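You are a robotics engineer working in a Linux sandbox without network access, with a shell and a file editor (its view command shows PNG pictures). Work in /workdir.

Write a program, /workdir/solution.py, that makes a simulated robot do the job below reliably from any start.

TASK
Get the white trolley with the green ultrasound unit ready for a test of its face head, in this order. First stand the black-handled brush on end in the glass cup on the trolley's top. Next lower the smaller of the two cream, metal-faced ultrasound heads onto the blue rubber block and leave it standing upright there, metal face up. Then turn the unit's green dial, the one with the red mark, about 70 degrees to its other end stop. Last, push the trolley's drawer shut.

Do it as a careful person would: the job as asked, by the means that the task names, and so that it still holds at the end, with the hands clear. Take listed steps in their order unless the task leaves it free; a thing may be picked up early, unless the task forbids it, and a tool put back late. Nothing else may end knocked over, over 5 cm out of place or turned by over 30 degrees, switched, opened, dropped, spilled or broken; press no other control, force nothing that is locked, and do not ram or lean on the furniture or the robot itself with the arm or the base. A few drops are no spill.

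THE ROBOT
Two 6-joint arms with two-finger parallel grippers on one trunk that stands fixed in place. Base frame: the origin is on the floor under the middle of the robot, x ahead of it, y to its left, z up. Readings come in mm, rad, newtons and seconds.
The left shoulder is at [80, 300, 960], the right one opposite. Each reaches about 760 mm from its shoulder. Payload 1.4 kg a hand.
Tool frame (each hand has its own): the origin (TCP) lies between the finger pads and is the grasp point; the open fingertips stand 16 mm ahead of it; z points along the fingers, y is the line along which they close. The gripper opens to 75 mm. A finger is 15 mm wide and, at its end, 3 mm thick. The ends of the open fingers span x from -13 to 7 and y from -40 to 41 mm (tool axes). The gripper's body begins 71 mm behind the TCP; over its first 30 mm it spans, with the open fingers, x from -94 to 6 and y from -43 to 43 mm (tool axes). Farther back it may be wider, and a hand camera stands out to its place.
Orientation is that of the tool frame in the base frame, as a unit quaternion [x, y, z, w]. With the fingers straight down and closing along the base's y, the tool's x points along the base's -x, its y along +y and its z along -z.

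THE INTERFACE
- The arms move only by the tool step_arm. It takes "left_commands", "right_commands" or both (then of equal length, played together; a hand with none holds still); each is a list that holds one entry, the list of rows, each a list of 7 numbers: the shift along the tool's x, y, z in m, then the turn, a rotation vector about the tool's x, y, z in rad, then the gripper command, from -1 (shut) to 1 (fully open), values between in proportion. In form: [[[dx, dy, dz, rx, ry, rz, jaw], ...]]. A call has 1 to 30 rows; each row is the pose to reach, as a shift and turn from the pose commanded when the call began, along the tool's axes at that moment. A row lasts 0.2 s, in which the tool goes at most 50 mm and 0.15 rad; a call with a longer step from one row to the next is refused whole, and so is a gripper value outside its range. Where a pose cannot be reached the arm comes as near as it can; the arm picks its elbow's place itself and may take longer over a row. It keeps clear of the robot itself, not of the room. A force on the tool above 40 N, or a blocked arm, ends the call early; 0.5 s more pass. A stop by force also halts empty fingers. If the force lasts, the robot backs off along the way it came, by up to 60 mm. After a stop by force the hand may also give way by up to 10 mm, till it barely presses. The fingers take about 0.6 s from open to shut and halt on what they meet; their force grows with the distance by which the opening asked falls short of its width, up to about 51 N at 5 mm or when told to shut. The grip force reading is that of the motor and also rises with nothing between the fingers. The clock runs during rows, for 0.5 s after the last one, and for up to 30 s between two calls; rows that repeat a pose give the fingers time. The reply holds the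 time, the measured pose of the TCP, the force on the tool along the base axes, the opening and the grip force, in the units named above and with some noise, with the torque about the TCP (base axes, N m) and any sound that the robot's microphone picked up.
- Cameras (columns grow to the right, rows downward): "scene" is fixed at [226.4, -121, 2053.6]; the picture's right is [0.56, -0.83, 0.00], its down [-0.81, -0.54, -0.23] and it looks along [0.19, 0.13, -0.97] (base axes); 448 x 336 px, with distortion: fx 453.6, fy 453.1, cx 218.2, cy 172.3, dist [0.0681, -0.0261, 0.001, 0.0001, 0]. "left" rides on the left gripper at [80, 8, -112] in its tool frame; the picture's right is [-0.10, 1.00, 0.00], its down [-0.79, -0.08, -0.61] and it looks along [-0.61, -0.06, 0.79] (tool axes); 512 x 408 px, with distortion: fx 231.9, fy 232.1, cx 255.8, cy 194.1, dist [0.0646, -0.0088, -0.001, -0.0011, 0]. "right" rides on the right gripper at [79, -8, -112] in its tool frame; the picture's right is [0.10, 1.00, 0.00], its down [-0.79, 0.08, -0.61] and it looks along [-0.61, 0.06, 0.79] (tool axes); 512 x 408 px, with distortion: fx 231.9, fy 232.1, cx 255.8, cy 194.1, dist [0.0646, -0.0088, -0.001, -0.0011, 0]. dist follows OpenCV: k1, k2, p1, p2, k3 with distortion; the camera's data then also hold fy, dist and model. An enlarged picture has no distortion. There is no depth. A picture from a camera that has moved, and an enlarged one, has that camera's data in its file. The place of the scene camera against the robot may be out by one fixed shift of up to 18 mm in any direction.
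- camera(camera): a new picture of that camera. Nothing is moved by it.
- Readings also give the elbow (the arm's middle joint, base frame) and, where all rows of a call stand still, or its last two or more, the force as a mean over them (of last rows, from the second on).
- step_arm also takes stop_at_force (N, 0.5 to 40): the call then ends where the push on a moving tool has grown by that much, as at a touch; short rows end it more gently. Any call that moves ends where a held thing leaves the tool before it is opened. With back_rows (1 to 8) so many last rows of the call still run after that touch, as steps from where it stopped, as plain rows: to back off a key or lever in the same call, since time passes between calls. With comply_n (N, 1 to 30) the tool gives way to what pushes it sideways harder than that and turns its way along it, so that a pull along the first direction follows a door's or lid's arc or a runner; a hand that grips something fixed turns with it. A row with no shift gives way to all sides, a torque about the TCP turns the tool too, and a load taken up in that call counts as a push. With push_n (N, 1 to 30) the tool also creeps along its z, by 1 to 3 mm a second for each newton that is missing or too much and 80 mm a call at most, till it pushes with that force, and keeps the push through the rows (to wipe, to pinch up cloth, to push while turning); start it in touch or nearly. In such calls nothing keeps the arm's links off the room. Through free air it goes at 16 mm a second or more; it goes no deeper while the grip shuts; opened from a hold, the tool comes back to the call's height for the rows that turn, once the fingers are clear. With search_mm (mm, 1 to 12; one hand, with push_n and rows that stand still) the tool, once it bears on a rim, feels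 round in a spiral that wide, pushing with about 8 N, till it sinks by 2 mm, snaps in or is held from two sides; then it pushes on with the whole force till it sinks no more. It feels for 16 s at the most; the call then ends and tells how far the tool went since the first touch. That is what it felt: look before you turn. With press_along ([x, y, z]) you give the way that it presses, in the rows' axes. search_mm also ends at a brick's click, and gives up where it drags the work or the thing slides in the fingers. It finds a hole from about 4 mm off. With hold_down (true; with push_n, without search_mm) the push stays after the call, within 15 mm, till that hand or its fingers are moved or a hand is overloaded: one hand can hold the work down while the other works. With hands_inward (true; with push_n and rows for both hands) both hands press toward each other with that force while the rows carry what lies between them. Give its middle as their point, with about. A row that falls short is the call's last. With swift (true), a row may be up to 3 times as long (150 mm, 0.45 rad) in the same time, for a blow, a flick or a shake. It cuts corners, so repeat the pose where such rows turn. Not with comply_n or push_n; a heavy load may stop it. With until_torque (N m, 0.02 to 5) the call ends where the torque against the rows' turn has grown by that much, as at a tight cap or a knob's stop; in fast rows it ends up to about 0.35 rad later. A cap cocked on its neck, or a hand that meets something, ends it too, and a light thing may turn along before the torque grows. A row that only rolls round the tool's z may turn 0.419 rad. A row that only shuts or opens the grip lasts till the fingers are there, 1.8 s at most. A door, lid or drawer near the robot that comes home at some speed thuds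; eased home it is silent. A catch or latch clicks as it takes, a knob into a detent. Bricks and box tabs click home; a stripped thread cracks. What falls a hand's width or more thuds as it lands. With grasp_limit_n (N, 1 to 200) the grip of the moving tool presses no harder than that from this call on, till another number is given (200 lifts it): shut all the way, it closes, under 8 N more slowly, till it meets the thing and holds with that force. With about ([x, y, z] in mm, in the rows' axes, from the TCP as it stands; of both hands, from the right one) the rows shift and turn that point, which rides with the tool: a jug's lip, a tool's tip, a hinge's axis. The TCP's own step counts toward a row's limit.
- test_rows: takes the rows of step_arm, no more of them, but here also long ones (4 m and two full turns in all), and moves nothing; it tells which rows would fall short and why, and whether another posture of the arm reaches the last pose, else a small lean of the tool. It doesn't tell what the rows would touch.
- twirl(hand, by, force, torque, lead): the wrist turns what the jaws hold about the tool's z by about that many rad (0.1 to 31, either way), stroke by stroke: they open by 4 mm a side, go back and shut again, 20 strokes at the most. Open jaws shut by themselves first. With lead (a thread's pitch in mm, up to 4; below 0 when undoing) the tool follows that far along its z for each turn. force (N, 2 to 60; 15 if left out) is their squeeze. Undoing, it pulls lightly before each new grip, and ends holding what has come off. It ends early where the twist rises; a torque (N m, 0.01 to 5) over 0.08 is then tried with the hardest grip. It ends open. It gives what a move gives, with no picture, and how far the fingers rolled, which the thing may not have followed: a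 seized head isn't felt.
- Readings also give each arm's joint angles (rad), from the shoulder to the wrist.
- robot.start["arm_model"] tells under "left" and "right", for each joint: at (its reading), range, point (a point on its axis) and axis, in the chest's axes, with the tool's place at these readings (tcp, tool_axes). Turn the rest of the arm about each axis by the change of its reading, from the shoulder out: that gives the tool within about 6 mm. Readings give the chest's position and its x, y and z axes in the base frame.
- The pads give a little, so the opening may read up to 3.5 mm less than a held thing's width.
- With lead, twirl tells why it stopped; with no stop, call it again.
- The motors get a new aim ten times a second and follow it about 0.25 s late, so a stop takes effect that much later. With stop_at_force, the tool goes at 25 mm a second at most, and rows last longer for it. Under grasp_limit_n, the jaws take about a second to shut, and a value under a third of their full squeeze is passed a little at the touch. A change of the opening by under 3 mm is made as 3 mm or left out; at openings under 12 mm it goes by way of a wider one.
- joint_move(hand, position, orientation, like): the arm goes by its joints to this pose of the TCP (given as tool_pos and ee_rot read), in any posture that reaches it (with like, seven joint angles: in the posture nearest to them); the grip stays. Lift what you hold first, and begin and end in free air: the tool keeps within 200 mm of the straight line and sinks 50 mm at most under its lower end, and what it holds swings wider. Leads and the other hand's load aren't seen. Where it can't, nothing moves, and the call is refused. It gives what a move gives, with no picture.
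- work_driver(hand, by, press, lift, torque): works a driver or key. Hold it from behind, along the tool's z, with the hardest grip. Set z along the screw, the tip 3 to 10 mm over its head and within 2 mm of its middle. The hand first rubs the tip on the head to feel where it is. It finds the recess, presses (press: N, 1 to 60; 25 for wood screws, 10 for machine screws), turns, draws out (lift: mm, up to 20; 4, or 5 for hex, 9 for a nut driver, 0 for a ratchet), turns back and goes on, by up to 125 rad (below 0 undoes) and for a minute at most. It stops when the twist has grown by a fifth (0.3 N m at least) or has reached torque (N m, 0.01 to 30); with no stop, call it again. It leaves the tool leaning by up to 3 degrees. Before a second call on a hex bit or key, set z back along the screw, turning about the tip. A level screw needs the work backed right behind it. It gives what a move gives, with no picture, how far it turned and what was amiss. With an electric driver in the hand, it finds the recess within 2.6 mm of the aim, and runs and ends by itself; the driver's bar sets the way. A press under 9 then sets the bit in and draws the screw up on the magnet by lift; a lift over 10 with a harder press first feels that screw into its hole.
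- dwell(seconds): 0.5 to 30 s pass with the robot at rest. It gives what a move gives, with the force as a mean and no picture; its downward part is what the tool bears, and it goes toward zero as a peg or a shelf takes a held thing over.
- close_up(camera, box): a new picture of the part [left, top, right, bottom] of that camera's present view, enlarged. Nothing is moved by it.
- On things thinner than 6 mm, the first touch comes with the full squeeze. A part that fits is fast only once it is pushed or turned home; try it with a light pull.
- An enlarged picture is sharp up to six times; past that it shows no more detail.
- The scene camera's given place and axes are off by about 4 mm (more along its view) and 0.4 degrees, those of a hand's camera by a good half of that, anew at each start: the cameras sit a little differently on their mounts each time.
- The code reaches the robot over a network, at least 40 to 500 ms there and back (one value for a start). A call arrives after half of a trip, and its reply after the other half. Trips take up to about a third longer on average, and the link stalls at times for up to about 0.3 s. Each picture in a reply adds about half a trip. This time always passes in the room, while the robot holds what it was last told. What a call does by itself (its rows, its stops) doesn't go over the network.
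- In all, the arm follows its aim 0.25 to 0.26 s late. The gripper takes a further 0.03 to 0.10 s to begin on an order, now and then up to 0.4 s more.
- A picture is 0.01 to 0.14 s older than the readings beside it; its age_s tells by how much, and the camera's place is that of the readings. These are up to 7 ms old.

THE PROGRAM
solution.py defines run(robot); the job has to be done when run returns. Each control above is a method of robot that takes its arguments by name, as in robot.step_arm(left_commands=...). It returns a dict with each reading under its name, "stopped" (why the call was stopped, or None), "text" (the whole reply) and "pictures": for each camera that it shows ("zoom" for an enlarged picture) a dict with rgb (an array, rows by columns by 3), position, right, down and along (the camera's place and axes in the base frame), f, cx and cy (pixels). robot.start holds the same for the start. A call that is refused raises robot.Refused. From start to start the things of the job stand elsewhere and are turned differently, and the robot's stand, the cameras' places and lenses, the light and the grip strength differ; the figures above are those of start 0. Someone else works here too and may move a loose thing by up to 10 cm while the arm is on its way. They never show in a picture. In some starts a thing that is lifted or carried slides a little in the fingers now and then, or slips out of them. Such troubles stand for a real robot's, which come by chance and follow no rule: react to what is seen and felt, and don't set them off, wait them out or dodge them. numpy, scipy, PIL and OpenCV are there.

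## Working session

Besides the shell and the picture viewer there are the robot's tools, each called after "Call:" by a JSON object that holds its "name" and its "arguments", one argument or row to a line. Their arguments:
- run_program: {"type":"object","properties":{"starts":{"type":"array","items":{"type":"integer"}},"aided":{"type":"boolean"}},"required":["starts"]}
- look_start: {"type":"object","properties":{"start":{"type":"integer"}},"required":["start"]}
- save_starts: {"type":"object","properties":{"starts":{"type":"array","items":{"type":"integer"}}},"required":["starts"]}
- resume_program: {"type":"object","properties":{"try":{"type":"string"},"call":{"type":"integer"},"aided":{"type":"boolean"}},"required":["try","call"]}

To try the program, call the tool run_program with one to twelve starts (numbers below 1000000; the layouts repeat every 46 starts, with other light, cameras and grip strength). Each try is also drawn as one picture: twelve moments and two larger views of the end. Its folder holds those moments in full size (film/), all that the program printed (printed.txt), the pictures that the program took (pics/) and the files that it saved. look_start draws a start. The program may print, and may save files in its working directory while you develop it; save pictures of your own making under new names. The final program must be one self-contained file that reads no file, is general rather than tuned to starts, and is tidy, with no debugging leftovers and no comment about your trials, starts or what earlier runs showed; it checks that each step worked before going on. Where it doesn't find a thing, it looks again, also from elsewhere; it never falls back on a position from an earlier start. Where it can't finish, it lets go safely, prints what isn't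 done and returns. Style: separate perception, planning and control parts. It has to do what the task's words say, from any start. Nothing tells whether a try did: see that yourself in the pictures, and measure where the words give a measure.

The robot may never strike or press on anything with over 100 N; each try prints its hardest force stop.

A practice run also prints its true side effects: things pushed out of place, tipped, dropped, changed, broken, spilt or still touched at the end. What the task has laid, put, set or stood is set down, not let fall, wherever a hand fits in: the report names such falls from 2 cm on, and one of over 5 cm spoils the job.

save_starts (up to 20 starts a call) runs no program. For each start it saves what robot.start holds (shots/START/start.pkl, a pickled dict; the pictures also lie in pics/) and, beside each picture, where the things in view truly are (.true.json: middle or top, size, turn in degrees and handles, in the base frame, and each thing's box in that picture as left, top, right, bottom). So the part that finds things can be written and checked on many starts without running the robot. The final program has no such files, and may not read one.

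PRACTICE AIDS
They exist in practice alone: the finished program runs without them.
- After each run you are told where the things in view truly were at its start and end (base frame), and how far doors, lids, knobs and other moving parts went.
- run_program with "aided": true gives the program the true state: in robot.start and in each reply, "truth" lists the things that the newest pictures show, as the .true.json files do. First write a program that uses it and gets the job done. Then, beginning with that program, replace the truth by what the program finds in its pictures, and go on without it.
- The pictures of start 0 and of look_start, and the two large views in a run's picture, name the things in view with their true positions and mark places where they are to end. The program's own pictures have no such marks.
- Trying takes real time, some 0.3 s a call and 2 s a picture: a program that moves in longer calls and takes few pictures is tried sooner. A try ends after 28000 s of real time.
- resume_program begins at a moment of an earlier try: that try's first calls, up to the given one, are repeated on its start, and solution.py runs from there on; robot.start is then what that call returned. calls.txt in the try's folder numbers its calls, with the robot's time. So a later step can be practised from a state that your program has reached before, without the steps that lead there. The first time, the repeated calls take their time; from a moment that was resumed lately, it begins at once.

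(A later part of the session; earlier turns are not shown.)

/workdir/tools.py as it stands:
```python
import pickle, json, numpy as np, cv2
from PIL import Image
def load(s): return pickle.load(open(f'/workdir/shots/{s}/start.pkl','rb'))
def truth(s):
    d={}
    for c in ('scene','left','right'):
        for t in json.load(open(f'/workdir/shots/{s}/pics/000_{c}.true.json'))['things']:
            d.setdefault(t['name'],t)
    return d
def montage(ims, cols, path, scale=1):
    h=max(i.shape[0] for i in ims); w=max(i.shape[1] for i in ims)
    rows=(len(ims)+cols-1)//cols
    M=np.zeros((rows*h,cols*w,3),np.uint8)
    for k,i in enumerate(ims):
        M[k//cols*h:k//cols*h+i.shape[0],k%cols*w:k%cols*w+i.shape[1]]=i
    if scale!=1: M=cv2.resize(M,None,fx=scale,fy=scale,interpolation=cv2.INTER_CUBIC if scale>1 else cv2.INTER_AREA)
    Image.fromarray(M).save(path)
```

View /workdir/tmp/a.png

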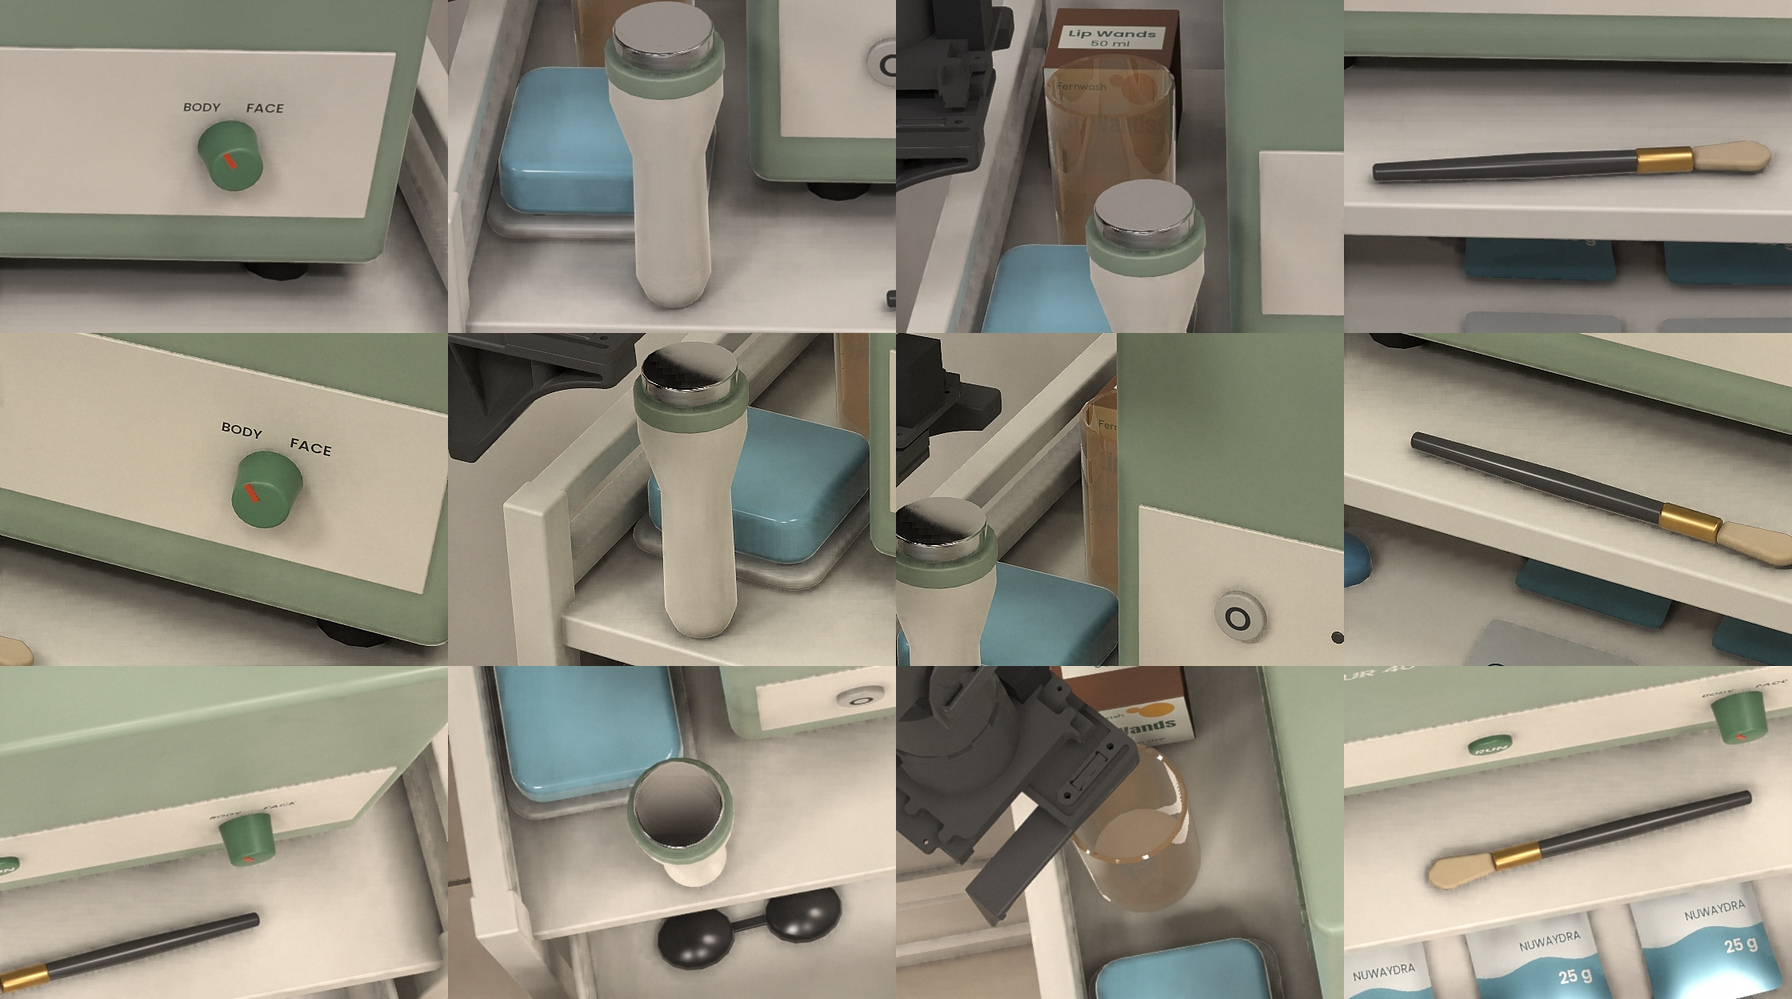

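View /workdir/tmp/b.png

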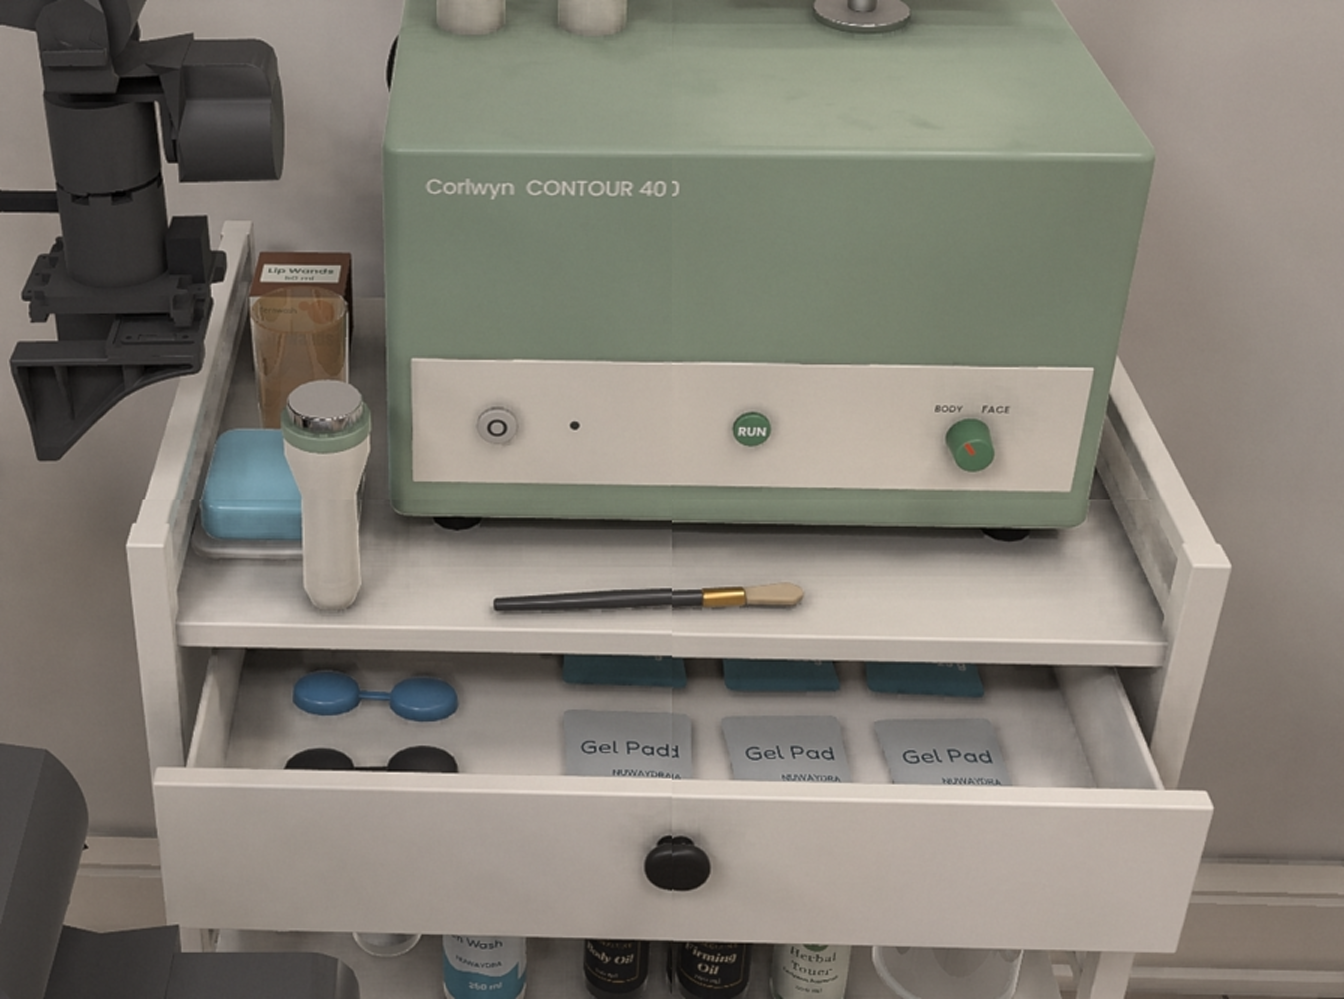

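```bash
cd /workdir; cat >> tools.py <<'E'
def frame(s):
    t=truth(s%46)['white trolley drawer']
    ax=np.array(t['axis'],float); v=-ax/np.linalg.norm(ax); u=np.array([v[1],-v[0],0])
    o=np.array(t['centre'],float); o[2]=0
    if abs(v[0])>0.1:
        # exact: layouts lie on a 50 mm grid in the trolley's axes
        base=np.array([505.0,-60.6,0]); d=o-base
        o=base+u*round(d@u/50)*50+v*round(d@v/50)*50
    T=np.eye(4); T[:3,0]=u; T[:3,1]=v; T[:3,3]=o
    return T
def loc(T,p): return (np.array(p,float)-T[:3,3])@T[:3,:3]
E
python3 -c "
from tools import *
np.set_printoptions(precision=1,suppress=True,linewidth=200)
names={}
for s in range(46):
    T=frame(s)
    for n,t in truth(s).items():
        names.setdefault(n,[]).append((s,loc(T,t['centre']),t,T))
for n,l in names.items():
    P=np.array([x[1] for x in l])
    if P[:,2].max()<600 and 'trolley' not in n: continue
    s,p,t,T=l[0]
    print(n,len(l),P.mean(0),P.min(0),P.max(0),t.get('size'),t.get('foot_top_z'),[loc(T,h) for h in t.get('handles',[])], loc(T,t['pivot']) if 'pivot' in t else '')
for s in range(46):
    T=frame(s); t=truth(s)
    yaw0=np.degrees(np.arctan2(T[1,0],T[0,0]))
    print(s,'L',loc(T,[60,300,0])[:2],'R',loc(T,[60,-300,0])[:2],'br',loc(T,t['mask brush']['centre'])[:2],round((t['mask brush']['yaw']-yaw0+90)%360-90),'cup',loc(T,t['stick cup']['centre'])[:2],'hd',loc(T,t['face ultrasound head']['centre'])[:2],'blk',loc(T,t['test block']['centre'])[:2])
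"
```

```text
mask brush 46 [ 47.6  12.8 770. ] [-61.2  -5.2 770. ] [170.   37.9 770. ] [175.0, 17.0, 11.0] [765.0, 776.0] [] 
stick cup 46 [-232.3  203.3  810. ] [-249.8  189.7  810. ] [-210.9  216.8  810. ] [64.0, 62.0, 90.0] [765.0, 855.0] [] 
face ultrasound head 46 [-171.8   10.9  834. ] [-245.1    4.7  834. ] [-96.6  20.9 834. ] [50.0, 49.0, 138.0] [765.0, 903.0] [] 
test block 46 [-230.    95.6  783. ] [-230.2   69.   783. ] [-226.   112.1  783. ] [100.0, 100.0, 36.0] [765.0, 801.0] [] 
ultrasound unit head dial 43 [170.   49.3 853. ] [169.5  49.  853. ] [170.4  50.  853. ] None None [array([170. ,  47.8, 853. ])] [170.   59.1 853. ]
white trolley drawer 46 [  0.1  -0.1 671. ] [ -0.2  -0.3 671. ] [  0.3   0.4 671. ] None None [array([   0.3, -137.5,  708. ])] 
lip wands box 46 [-235.1  295.9  796. ] [-235.2  295.3  796. ] [-234.8  296.   796. ] [66.0, 66.0, 62.0] [765.0, 827.0] [] 
ultrasound unit power button 39 [-95.1  58.4 857. ] [-95.2  58.2 857. ] [-94.8  59.1 857. ] None None [array([-95.2,  55.6, 857. ])] 
ultrasound unit start button 44 [ 44.9  58.5 857. ] [ 44.8  58.2 857. ] [ 45.2  59.1 857. ] None None [array([ 44.8,  55.6, 857. ])] 
eye shield 46 [-171.3   55.3  654. ] [-171.5   -8.8  654. ] [-169.   60.  654.] [107.0, 36.0, 14.0] [647.0, 661.0] [] 
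ultrasound unit cord 31 [-144.6  402.   763. ] [-144.7  401.9  763. ] [-144.3  402.1  763. ] None None [] 
body ultrasound head 46 [-114.5  245.9 1106. ] [-115.3  245.8 1106. ] [-114.3  246.3 1106. ] [68.0, 66.0, 138.0] [1037.0, 1175.0] [] 
gel pad sachet 46 [ 63.8  -5.9 651. ] [-16.3  -6.1 651. ] [ 79.  -5. 651.] [75.0, 110.0, 7.0] [647.0, 654.0] [] 
ultrasound unit 20 [ 45.3 190.8 979. ] [ 44.5 190.6 979. ] [ 45.5 191.1 979. ] [410.0, 260.0, 428.0] [765.0, 1192.0] [] 
0 L [-569.6  -59.7] R [-145.4 -483.9] br [100.7  20.9] 184 cup [-240.1  200.5] hd [-189.9   10.3] blk [-230.2   95.9]
1 L [-569.6  -59.7] R [-145.4 -483.9] br [128.3  13.2] -13 cup [-240.1  200.5] hd [-189.9   10.3] blk [-230.2   95.9]
2 L [-619.6   -9.7] R [-195.4 -433.9] br [76.1 10.1] -6 cup [-223.7  192.6] hd [-190.4   10.8] blk [-230.    95.7]
3 L [-619.6   -9.7] R [-195.4 -433.9] br [42.2 10.1] 165 cup [-236.4  206.7] hd [-160.7    6.6] blk [-230.    95.7]
4 L [-569.6  -59.7] R [-145.4 -483.9] br [97.2 10.3] 164 cup [-240.1  200.5] hd [-189.9   10.3] blk [-230.2   95.9]
5 L [-569.6  -59.7] R [-145.4 -483.9] br [-59.8   7.5] 1 cup [-240.1  200.5] hd [-189.9   10.3] blk [-230.2   95.9]
6 L [-569.6  -59.7] R [-145.4 -483.9] br [-61.2   8.9] 172 cup [-240.1  200.5] hd [-189.9   10.3] blk [-230.2   95.9]
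7 L [-569.6  -59.7] R [-145.4 -483.9] br [22.2  6.1] 193 cup [-240.1  200.5] hd [-189.9   10.3] blk [-230.2   95.9]
8 L [-619.6   -9.7] R [-195.4 -433.9] br [47.2 10.8] 0 cup [-218.   203.9] hd [-190.4   10.8] blk [-230.    95.7]
9 L [-569.6  -59.7] R [-145.4 -483.9] br [47.7 10.3] 0 cup [-234.5  211.8] hd [-96.6  11.7] blk [-226.   69.]
10 L [-569.6  -59.7] R [-145.4 -483.9] br [-56.3  37.9] 180 cup [-240.1  200.5] hd [-189.9   10.3] blk [-230.2   95.9]
11 L [-619.6   -9.7] R [-195.4 -433.9] br [41.5  9.4] 184 cup [-249.8  208.8] hd [-190.4   10.8] blk [-230.    95.7]
12 L [-569.6  -59.7] R [-145.4 -483.9] br [-11.7  37.2] -1 cup [-240.1  200.5] hd [-189.9   10.3] blk [-230.2   95.9]
13 L [-619.6   -9.7] R [-195.4 -433.9] br [93.8 19.3] 5 cup [-215.9  213.1] hd [-129.6   10.8] blk [-230.    95.7]
14 L [-569.6  -59.7] R [-145.4 -483.9] br [119.1   9.6] 179 cup [-221.   198.4] hd [-189.9   10.3] blk [-230.2   95.9]
15 L [-540.  -14.] R [-540. -614.] br [ 7. 12.] -2 cup [-213.  213.] hd [-216.    8.] blk [-230.   96.]
16 L [-540.  -14.] R [-540. -614.] br [47. 11.] 0 cup [-249.  203.] hd [-190.   11.] blk [-230.   96.]
17 L [-569.6  -59.7] R [-145.4 -483.9] br [41.3 12.4] 171 cup [-221.   201.2] hd [-189.9   10.3] blk [-230.2   95.9]
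18 L [-669.6  -59.7] R [-245.4 -483.9] br [-20.5  26.6] 172 cup [-239.7  200.5] hd [-190.2   11. ] blk [-229.8   95.9]
19 L [-590.   36.] R [-590. -564.] br [47. 11.] 0 cup [-240.  201.] hd [-108.   14.] blk [-230.   96.]
20 L [-619.6   -9.7] R [-195.4 -433.9] br [104.4  10.1] 192 cup [-239.9  200.3] hd [-132.4   20.7] blk [-230.    95.7]
21 L [-569.6  -59.7] R [-145.4 -483.9] br [125.4   7.5] 177 cup [-225.3  216.8] hd [-178.6    4.7] blk [-228.1  112.1]
22 L [-569.6  -59.7] R [-145.4 -483.9] br [47.7 10.3] 0 cup [-233.1  213.3] hd [-189.9   10.3] blk [-230.2   95.9]
23 L [-569.6  -59.7] R [-145.4 -483.9] br [-39.3   5.4] -4 cup [-220.3  194.9] hd [-189.9   10.3] blk [-230.2   95.9]
24 L [-590.   36.] R [-590. -564.] br [-10.  11.] 6 cup [-225.  195.] hd [-190.   11.] blk [-230.   96.]
25 L [-569.6  -59.7] R [-145.4 -483.9] br [-24.5  16. ] 4 cup [-240.1  200.5] hd [-189.9   10.3] blk [-230.2   95.9]
26 L [-569.6  -59.7] R [-145.4 -483.9] br [114.1  -5.2] -1 cup [-218.2  205.5] hd [-100.8   14.6] blk [-230.2   95.9]
27 L [-569.6  -59.7] R [-145.4 -483.9] br [61.8 17.4] -14 cup [-230.9  206.9] hd [-189.9   10.3] blk [-230.2   95.9]
28 L [-669.6  -59.7] R [-245.4 -483.9] br [47.4 11. ] 0 cup [-239.7  200.5] hd [-96.9  13.9] blk [-229.8   95.9]
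29 L [-569.6  -59.7] R [-145.4 -483.9] br [88.7 -2.4] 179 cup [-228.8  199.1] hd [-245.1    4.7] blk [-230.2   95.9]
30 L [-569.6  -59.7] R [-145.4 -483.9] br [-44.3   3.3] 176 cup [-233.1  194.9] hd [-189.9   10.3] blk [-230.2   95.9]
31 L [-669.6  -59.7] R [-245.4 -483.9] br [131.5  16. ] 191 cup [-241.8  212.6] hd [-190.2   11. ] blk [-229.8   95.9]
32 L [-569.6  -59.7] R [-145.4 -483.9] br [170.   4.] 178 cup [-240.1  200.5] hd [-189.9   10.3] blk [-230.2   95.9]
33 L [-569.6  -59.7] R [-145.4 -483.9] br [77.4 25.9] 185 cup [-216.1  201.9] hd [-189.9   10.3] blk [-230.2   95.9]
34 L [-569.6  -59.7] R [-145.4 -483.9] br [59.7 13.9] 165 cup [-240.1  200.5] hd [-189.9   10.3] blk [-230.2   95.9]
35 L [-569.6  -59.7] R [-145.4 -483.9] br [95.7  4.7] 11 cup [-247.2  209. ] hd [-189.9   10.3] blk [-230.2   95.9]
36 L [-619.6   -9.7] R [-195.4 -433.9] br [81.8 15.8] 6 cup [-225.1  205.3] hd [-131.    12.2] blk [-230.    95.7]
37 L [-569.6  -59.7] R [-145.4 -483.9] br [47.7 10.3] 0 cup [-211.8  213.3] hd [-189.9   10.3] blk [-230.2   95.9]
38 L [-619.6   -9.7] R [-195.4 -433.9] br [47.2 10.8] 0 cup [-210.9  189.7] hd [-116.9   20.7] blk [-230.    95.7]
39 L [-569.6  -59.7] R [-145.4 -483.9] br [28.6 25.2] 182 cup [-215.4  199.8] hd [-107.2   20.9] blk [-230.2   95.9]
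40 L [-569.6  -59.7] R [-145.4 -483.9] br [22.2 24.5] 188 cup [-220.3  204.8] hd [-189.9   10.3] blk [-230.2   95.9]
41 L [-619.6  -59.7] R [-195.4 -483.9] br [-19.3   0.4] 0 cup [-244.9  206.2] hd [-189.7   11. ] blk [-230.    95.2]
42 L [-569.6  -59.7] R [-145.4 -483.9] br [-21.6  17.4] 183 cup [-230.9  208.3] hd [-226.     5.4] blk [-230.2   95.9]
43 L [-569.6  -59.7] R [-145.4 -483.9] br [87.3 21.6] 172 cup [-240.1  200.5] hd [-122.     6.1] blk [-230.2   95.9]
44 L [-619.6  -59.7] R [-195.4 -483.9] br [114.3  11. ] 15 cup [-239.9  201.2] hd [-101.3   14.6] blk [-230.    95.2]
45 L [-569.6  -59.7] R [-145.4 -483.9] br [47.7 10.3] 0 cup [-245.1  211.1] hd [-122.     8.9] blk [-230.2   95.9]
```

```bash
cd /workdir; cat > kin.py <<'E'
import numpy as np
from scipy.spatial.transform import Rotation as Rot

def pose(R, p):
    T = np.eye(4); T[:3, :3] = R; T[:3, 3] = p
    return T
def inv(T):
    return pose(T[:3, :3].T, -T[:3, :3].T @ T[:3, 3])
def unit(v):
    v = np.asarray(v, float); return v / np.linalg.norm(v, axis=-1, keepdims=True)
def rot(axis, a):
    return Rot.from_rotvec(np.asarray(axis, float) * a).as_matrix()
def rots(k, a):
    a = np.asarray(a, float); c, s = np.cos(a), np.sin(a)
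    R = np.zeros(a.shape + (3, 3)); i, j = (k + 1) % 3, (k + 2) % 3
    R[..., k, k] = 1; R[..., i, i] = c; R[..., j, j] = c; R[..., i, j] = -s; R[..., j, i] = s
    return R
class Arm:
    # q: yaw about +z, three pitches about +y, wrist swing about link x, roll about tool z
    OFF, L1, L2, E2, L3, TX, TZ = 20., 264., 245., 60., 74.2, 43.8, 166.1
    def __init__(self, side):
        self.side = side
        s = 1 if side == 'left' else -1
        self.base = np.array([60., 300. * s, 960.])
        self.sign = np.array([-s, 1, 1, 1, -s, -s], float)
        self.zero = np.array([0, 0, 0, 0, np.pi / 2, 0])
        r = np.array([[-2.58309, 3.01942], [-1.53589, 2.05949], [0.03491, 3.05433], [-1.53589, 1.53589], [0.03491, 3.10669], [-2.05949, 2.05949]])
        r = (r - self.zero[:, None]) * self.sign[:, None]
        self.lo, self.hi = r.min(1), r.max(1)
    def q_of(self, reading):
        a = np.array(reading[self.side + '_joint angles'], float)[[0, 1, 3, 4, 5, 6]]
        return (a - self.zero) * self.sign
    def frames(self, q):
        q = np.asarray(q, float); q = np.moveaxis(q, -1, 0)
        R0 = rots(2, q[0]); p1 = self.base + R0[..., 0] * self.OFF
        R1 = R0 @ rots(1, q[1]); p2 = p1 + R1[..., 2] * self.L1
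        R2 = R1 @ rots(1, q[2]); p3 = p2 + R2[..., 2] * self.L2 - R2[..., 0] * self.E2
        R3 = R2 @ rots(1, q[3]); p4 = p3 + R3[..., 2] * self.L3
        R4 = R3 @ rots(0, q[4]); R5 = R4 @ rots(2, q[5])
        p5 = p4 + R5[..., 2] * self.TZ + R5[..., 0] * self.TX
        return [(R1, p1), (R2, p2), (R3, p3), (R4, p4), (R5, p5)]
    def fk(self, q):
        R, p = self.frames(q)[-1]
        T = np.zeros(R.shape[:-2] + (4, 4)); T[..., :3, :3] = R; T[..., :3, 3] = p; T[..., 3, 3] = 1
        return T
    def ik(self, T):
        """joint angles and the margin (rad) to the nearest limit; negative where out of reach"""
        R, p = T[..., :3, :3], T[..., :3, 3]
        w = p - R[..., 2] * self.TZ - R[..., 0] * self.TX - self.base
        q0 = np.arctan2(w[..., 1], w[..., 0])
        M = np.swapaxes(rots(2, q0), -1, -2) @ R
        pitch = np.arctan2(M[..., 0, 2], M[..., 2, 2]) % (2 * np.pi)
        q4 = -np.arcsin(np.clip(M[..., 1, 2], -1, 1))
        q5 = np.arctan2(M[..., 1, 0], M[..., 1, 1])
        r = np.hypot(w[..., 0], w[..., 1]) - self.OFF - self.L3 * np.sin(pitch)
        h = w[..., 2] - self.L3 * np.cos(pitch)
        l2 = np.hypot(self.L2, self.E2); bend = np.arctan2(self.E2, self.L2)
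        c = (r * r + h * h - self.L1 ** 2 - l2 ** 2) / (2 * self.L1 * l2)
        e = np.arccos(np.clip(c, -1, 1))
        q1 = np.arctan2(r, h) - np.arctan2(l2 * np.sin(e), self.L1 + l2 * np.cos(e))
        q2 = e + bend
        q = np.stack([q0, q1, q2, pitch - q1 - q2, q4, q5], -1)
        m = np.minimum(q - self.lo, self.hi - q).min(-1)
        return q, np.where(c > 1, np.minimum(m, 1 - c), np.minimum(m, e))
def tool_of(reading, side):
    return pose(Rot.from_quat(reading[side + '_ee_rot']).as_matrix(), reading[side + '_tool_pos'])
def tool_pose(p, z, xhint):
    z = unit(z); x = np.asarray(xhint, float); x = unit(x - z * (x @ z))
    return pose(np.stack([x, np.cross(z, x), z], 1), p)
E
python3 -c "
from tools import *; from kin import *
np.set_printoptions(precision=3,suppress=True,linewidth=200)
for s in (0,1,15,37):
    st=load(s)
    for side in ('left','right'):
        a=Arm(side); q=a.q_of(st); T=a.fk(q); D=inv(tool_of(st,side))@T
        print(s,side,q,D[:3,3],Rot.from_matrix(D[:3,:3]).as_rotvec(), a.ik(T)[0]-q)
        p=st['pictures'][side]; C=pose(np.stack([p['right'],p['down'],p['along']],1),p['position']); print((inv(tool_of(st,side))@C)[:3].T.ravel())
"
```

```text
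0 left [-0.003  0.464  1.623  1.059 -0.005  0.005] [-0.282 -0.022 -0.142] [ 0.001 -0.002  0.   ] [-0.  0.  0. -0.  0. -0.]
[  -0.096    0.995   -0.      -0.786   -0.076   -0.613   -0.61    -0.059    0.79    79.631    7.041 -112.282]
0 right [ 0.005  0.468  1.628  1.044  0.005 -0.007] [-0.637 -0.191 -0.219] [-0.001 -0.002  0.   ] [ 0. -0.  0. -0.  0.  0.]
[   0.098    0.995   -0.002   -0.786    0.077   -0.613   -0.61     0.061    0.79    78.793   -7.632 -112.853]
1 left [ 0.003  0.464  1.63   1.047 -0.007  0.005] [ 0.01  -0.377  0.373] [ 0.001 -0.001 -0.   ] [-0. -0. -0.  0.  0. -0.]
[  -0.097    0.995    0.002   -0.786   -0.075   -0.614   -0.611   -0.061    0.79    79.714    7.438 -112.143]
1 right [ 0.005  0.468  1.628  1.038  0.005 -0.005] [-0.181  0.011  0.038] [-0.001  0.     0.   ] [ 0. -0.  0.  0.  0.  0.]
[   0.098    0.995    0.001   -0.787    0.078   -0.613   -0.61     0.06     0.79    78.973   -7.282 -112.891]
15 left [-0.003  0.136  2.066  0.939 -0.005  0.003] [-0.635  0.267 -0.599] [ 0.001 -0.003 -0.   ] [-0. -0.  0.  0.  0. -0.]
[  -0.1      0.995   -0.      -0.785   -0.079   -0.614   -0.611   -0.061    0.789   79.471    7.798 -112.295]
15 right [-0.003  0.468  1.632  1.056 -0.002 -0.005] [-0.214  0.278  0.224] [0. 0. 0.] [-0. -0.  0. -0.  0. -0.]
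[   0.097    0.995   -0.      -0.786    0.076   -0.613   -0.611    0.059    0.79    78.698   -7.618 -112.525]
37 left [ 0.005  0.459  1.576  1.1   -0.002  0.005] [ 0.423 -0.312  0.442] [-0.     0.001 -0.   ] [ 0. -0.  0.  0. -0.  0.]
[  -0.098    0.995    0.001   -0.787   -0.077   -0.612   -0.609   -0.06     0.791   79.606    7.123 -112.026]
37 right [ 0.005  0.468  1.628  1.045  0.005 -0.005] [-0.399  0.201 -0.064] [-0.001 -0.001 -0.002] [ 0.  0.  0. -0.  0.  0.]
[   0.099    0.995    0.      -0.787    0.078   -0.612   -0.609    0.06     0.791   78.862   -7.746 -112.754]
```

```bash
cd /workdir; cat > solution.py <<'E'
import numpy as np, pickle
def run(robot):
    out=[]
    for i in range(4):
        for j in range(4):
            l=i*110; t=j*82
            out.append(robot.close_up(camera='scene',box=[l,t,l+118,t+88]))
    r=robot.step_arm(left_commands=[[[0,0,-0.02,0,0,0,-1],[0,0,-0.04,0,0,0,-1],[0,0,-0.04,0,0,0,-1],[0,0,-0.04,0,0,0,-1]]])
    print(r['text'][:1500]); print(r['pictures'].keys())
    out.append(r)
    out.append(robot.close_up(camera='left',box=[128,60,384,264]))
    pickle.dump([robot.start]+out,open('rec.pkl','wb'))
E
```

```text
(no output)
```

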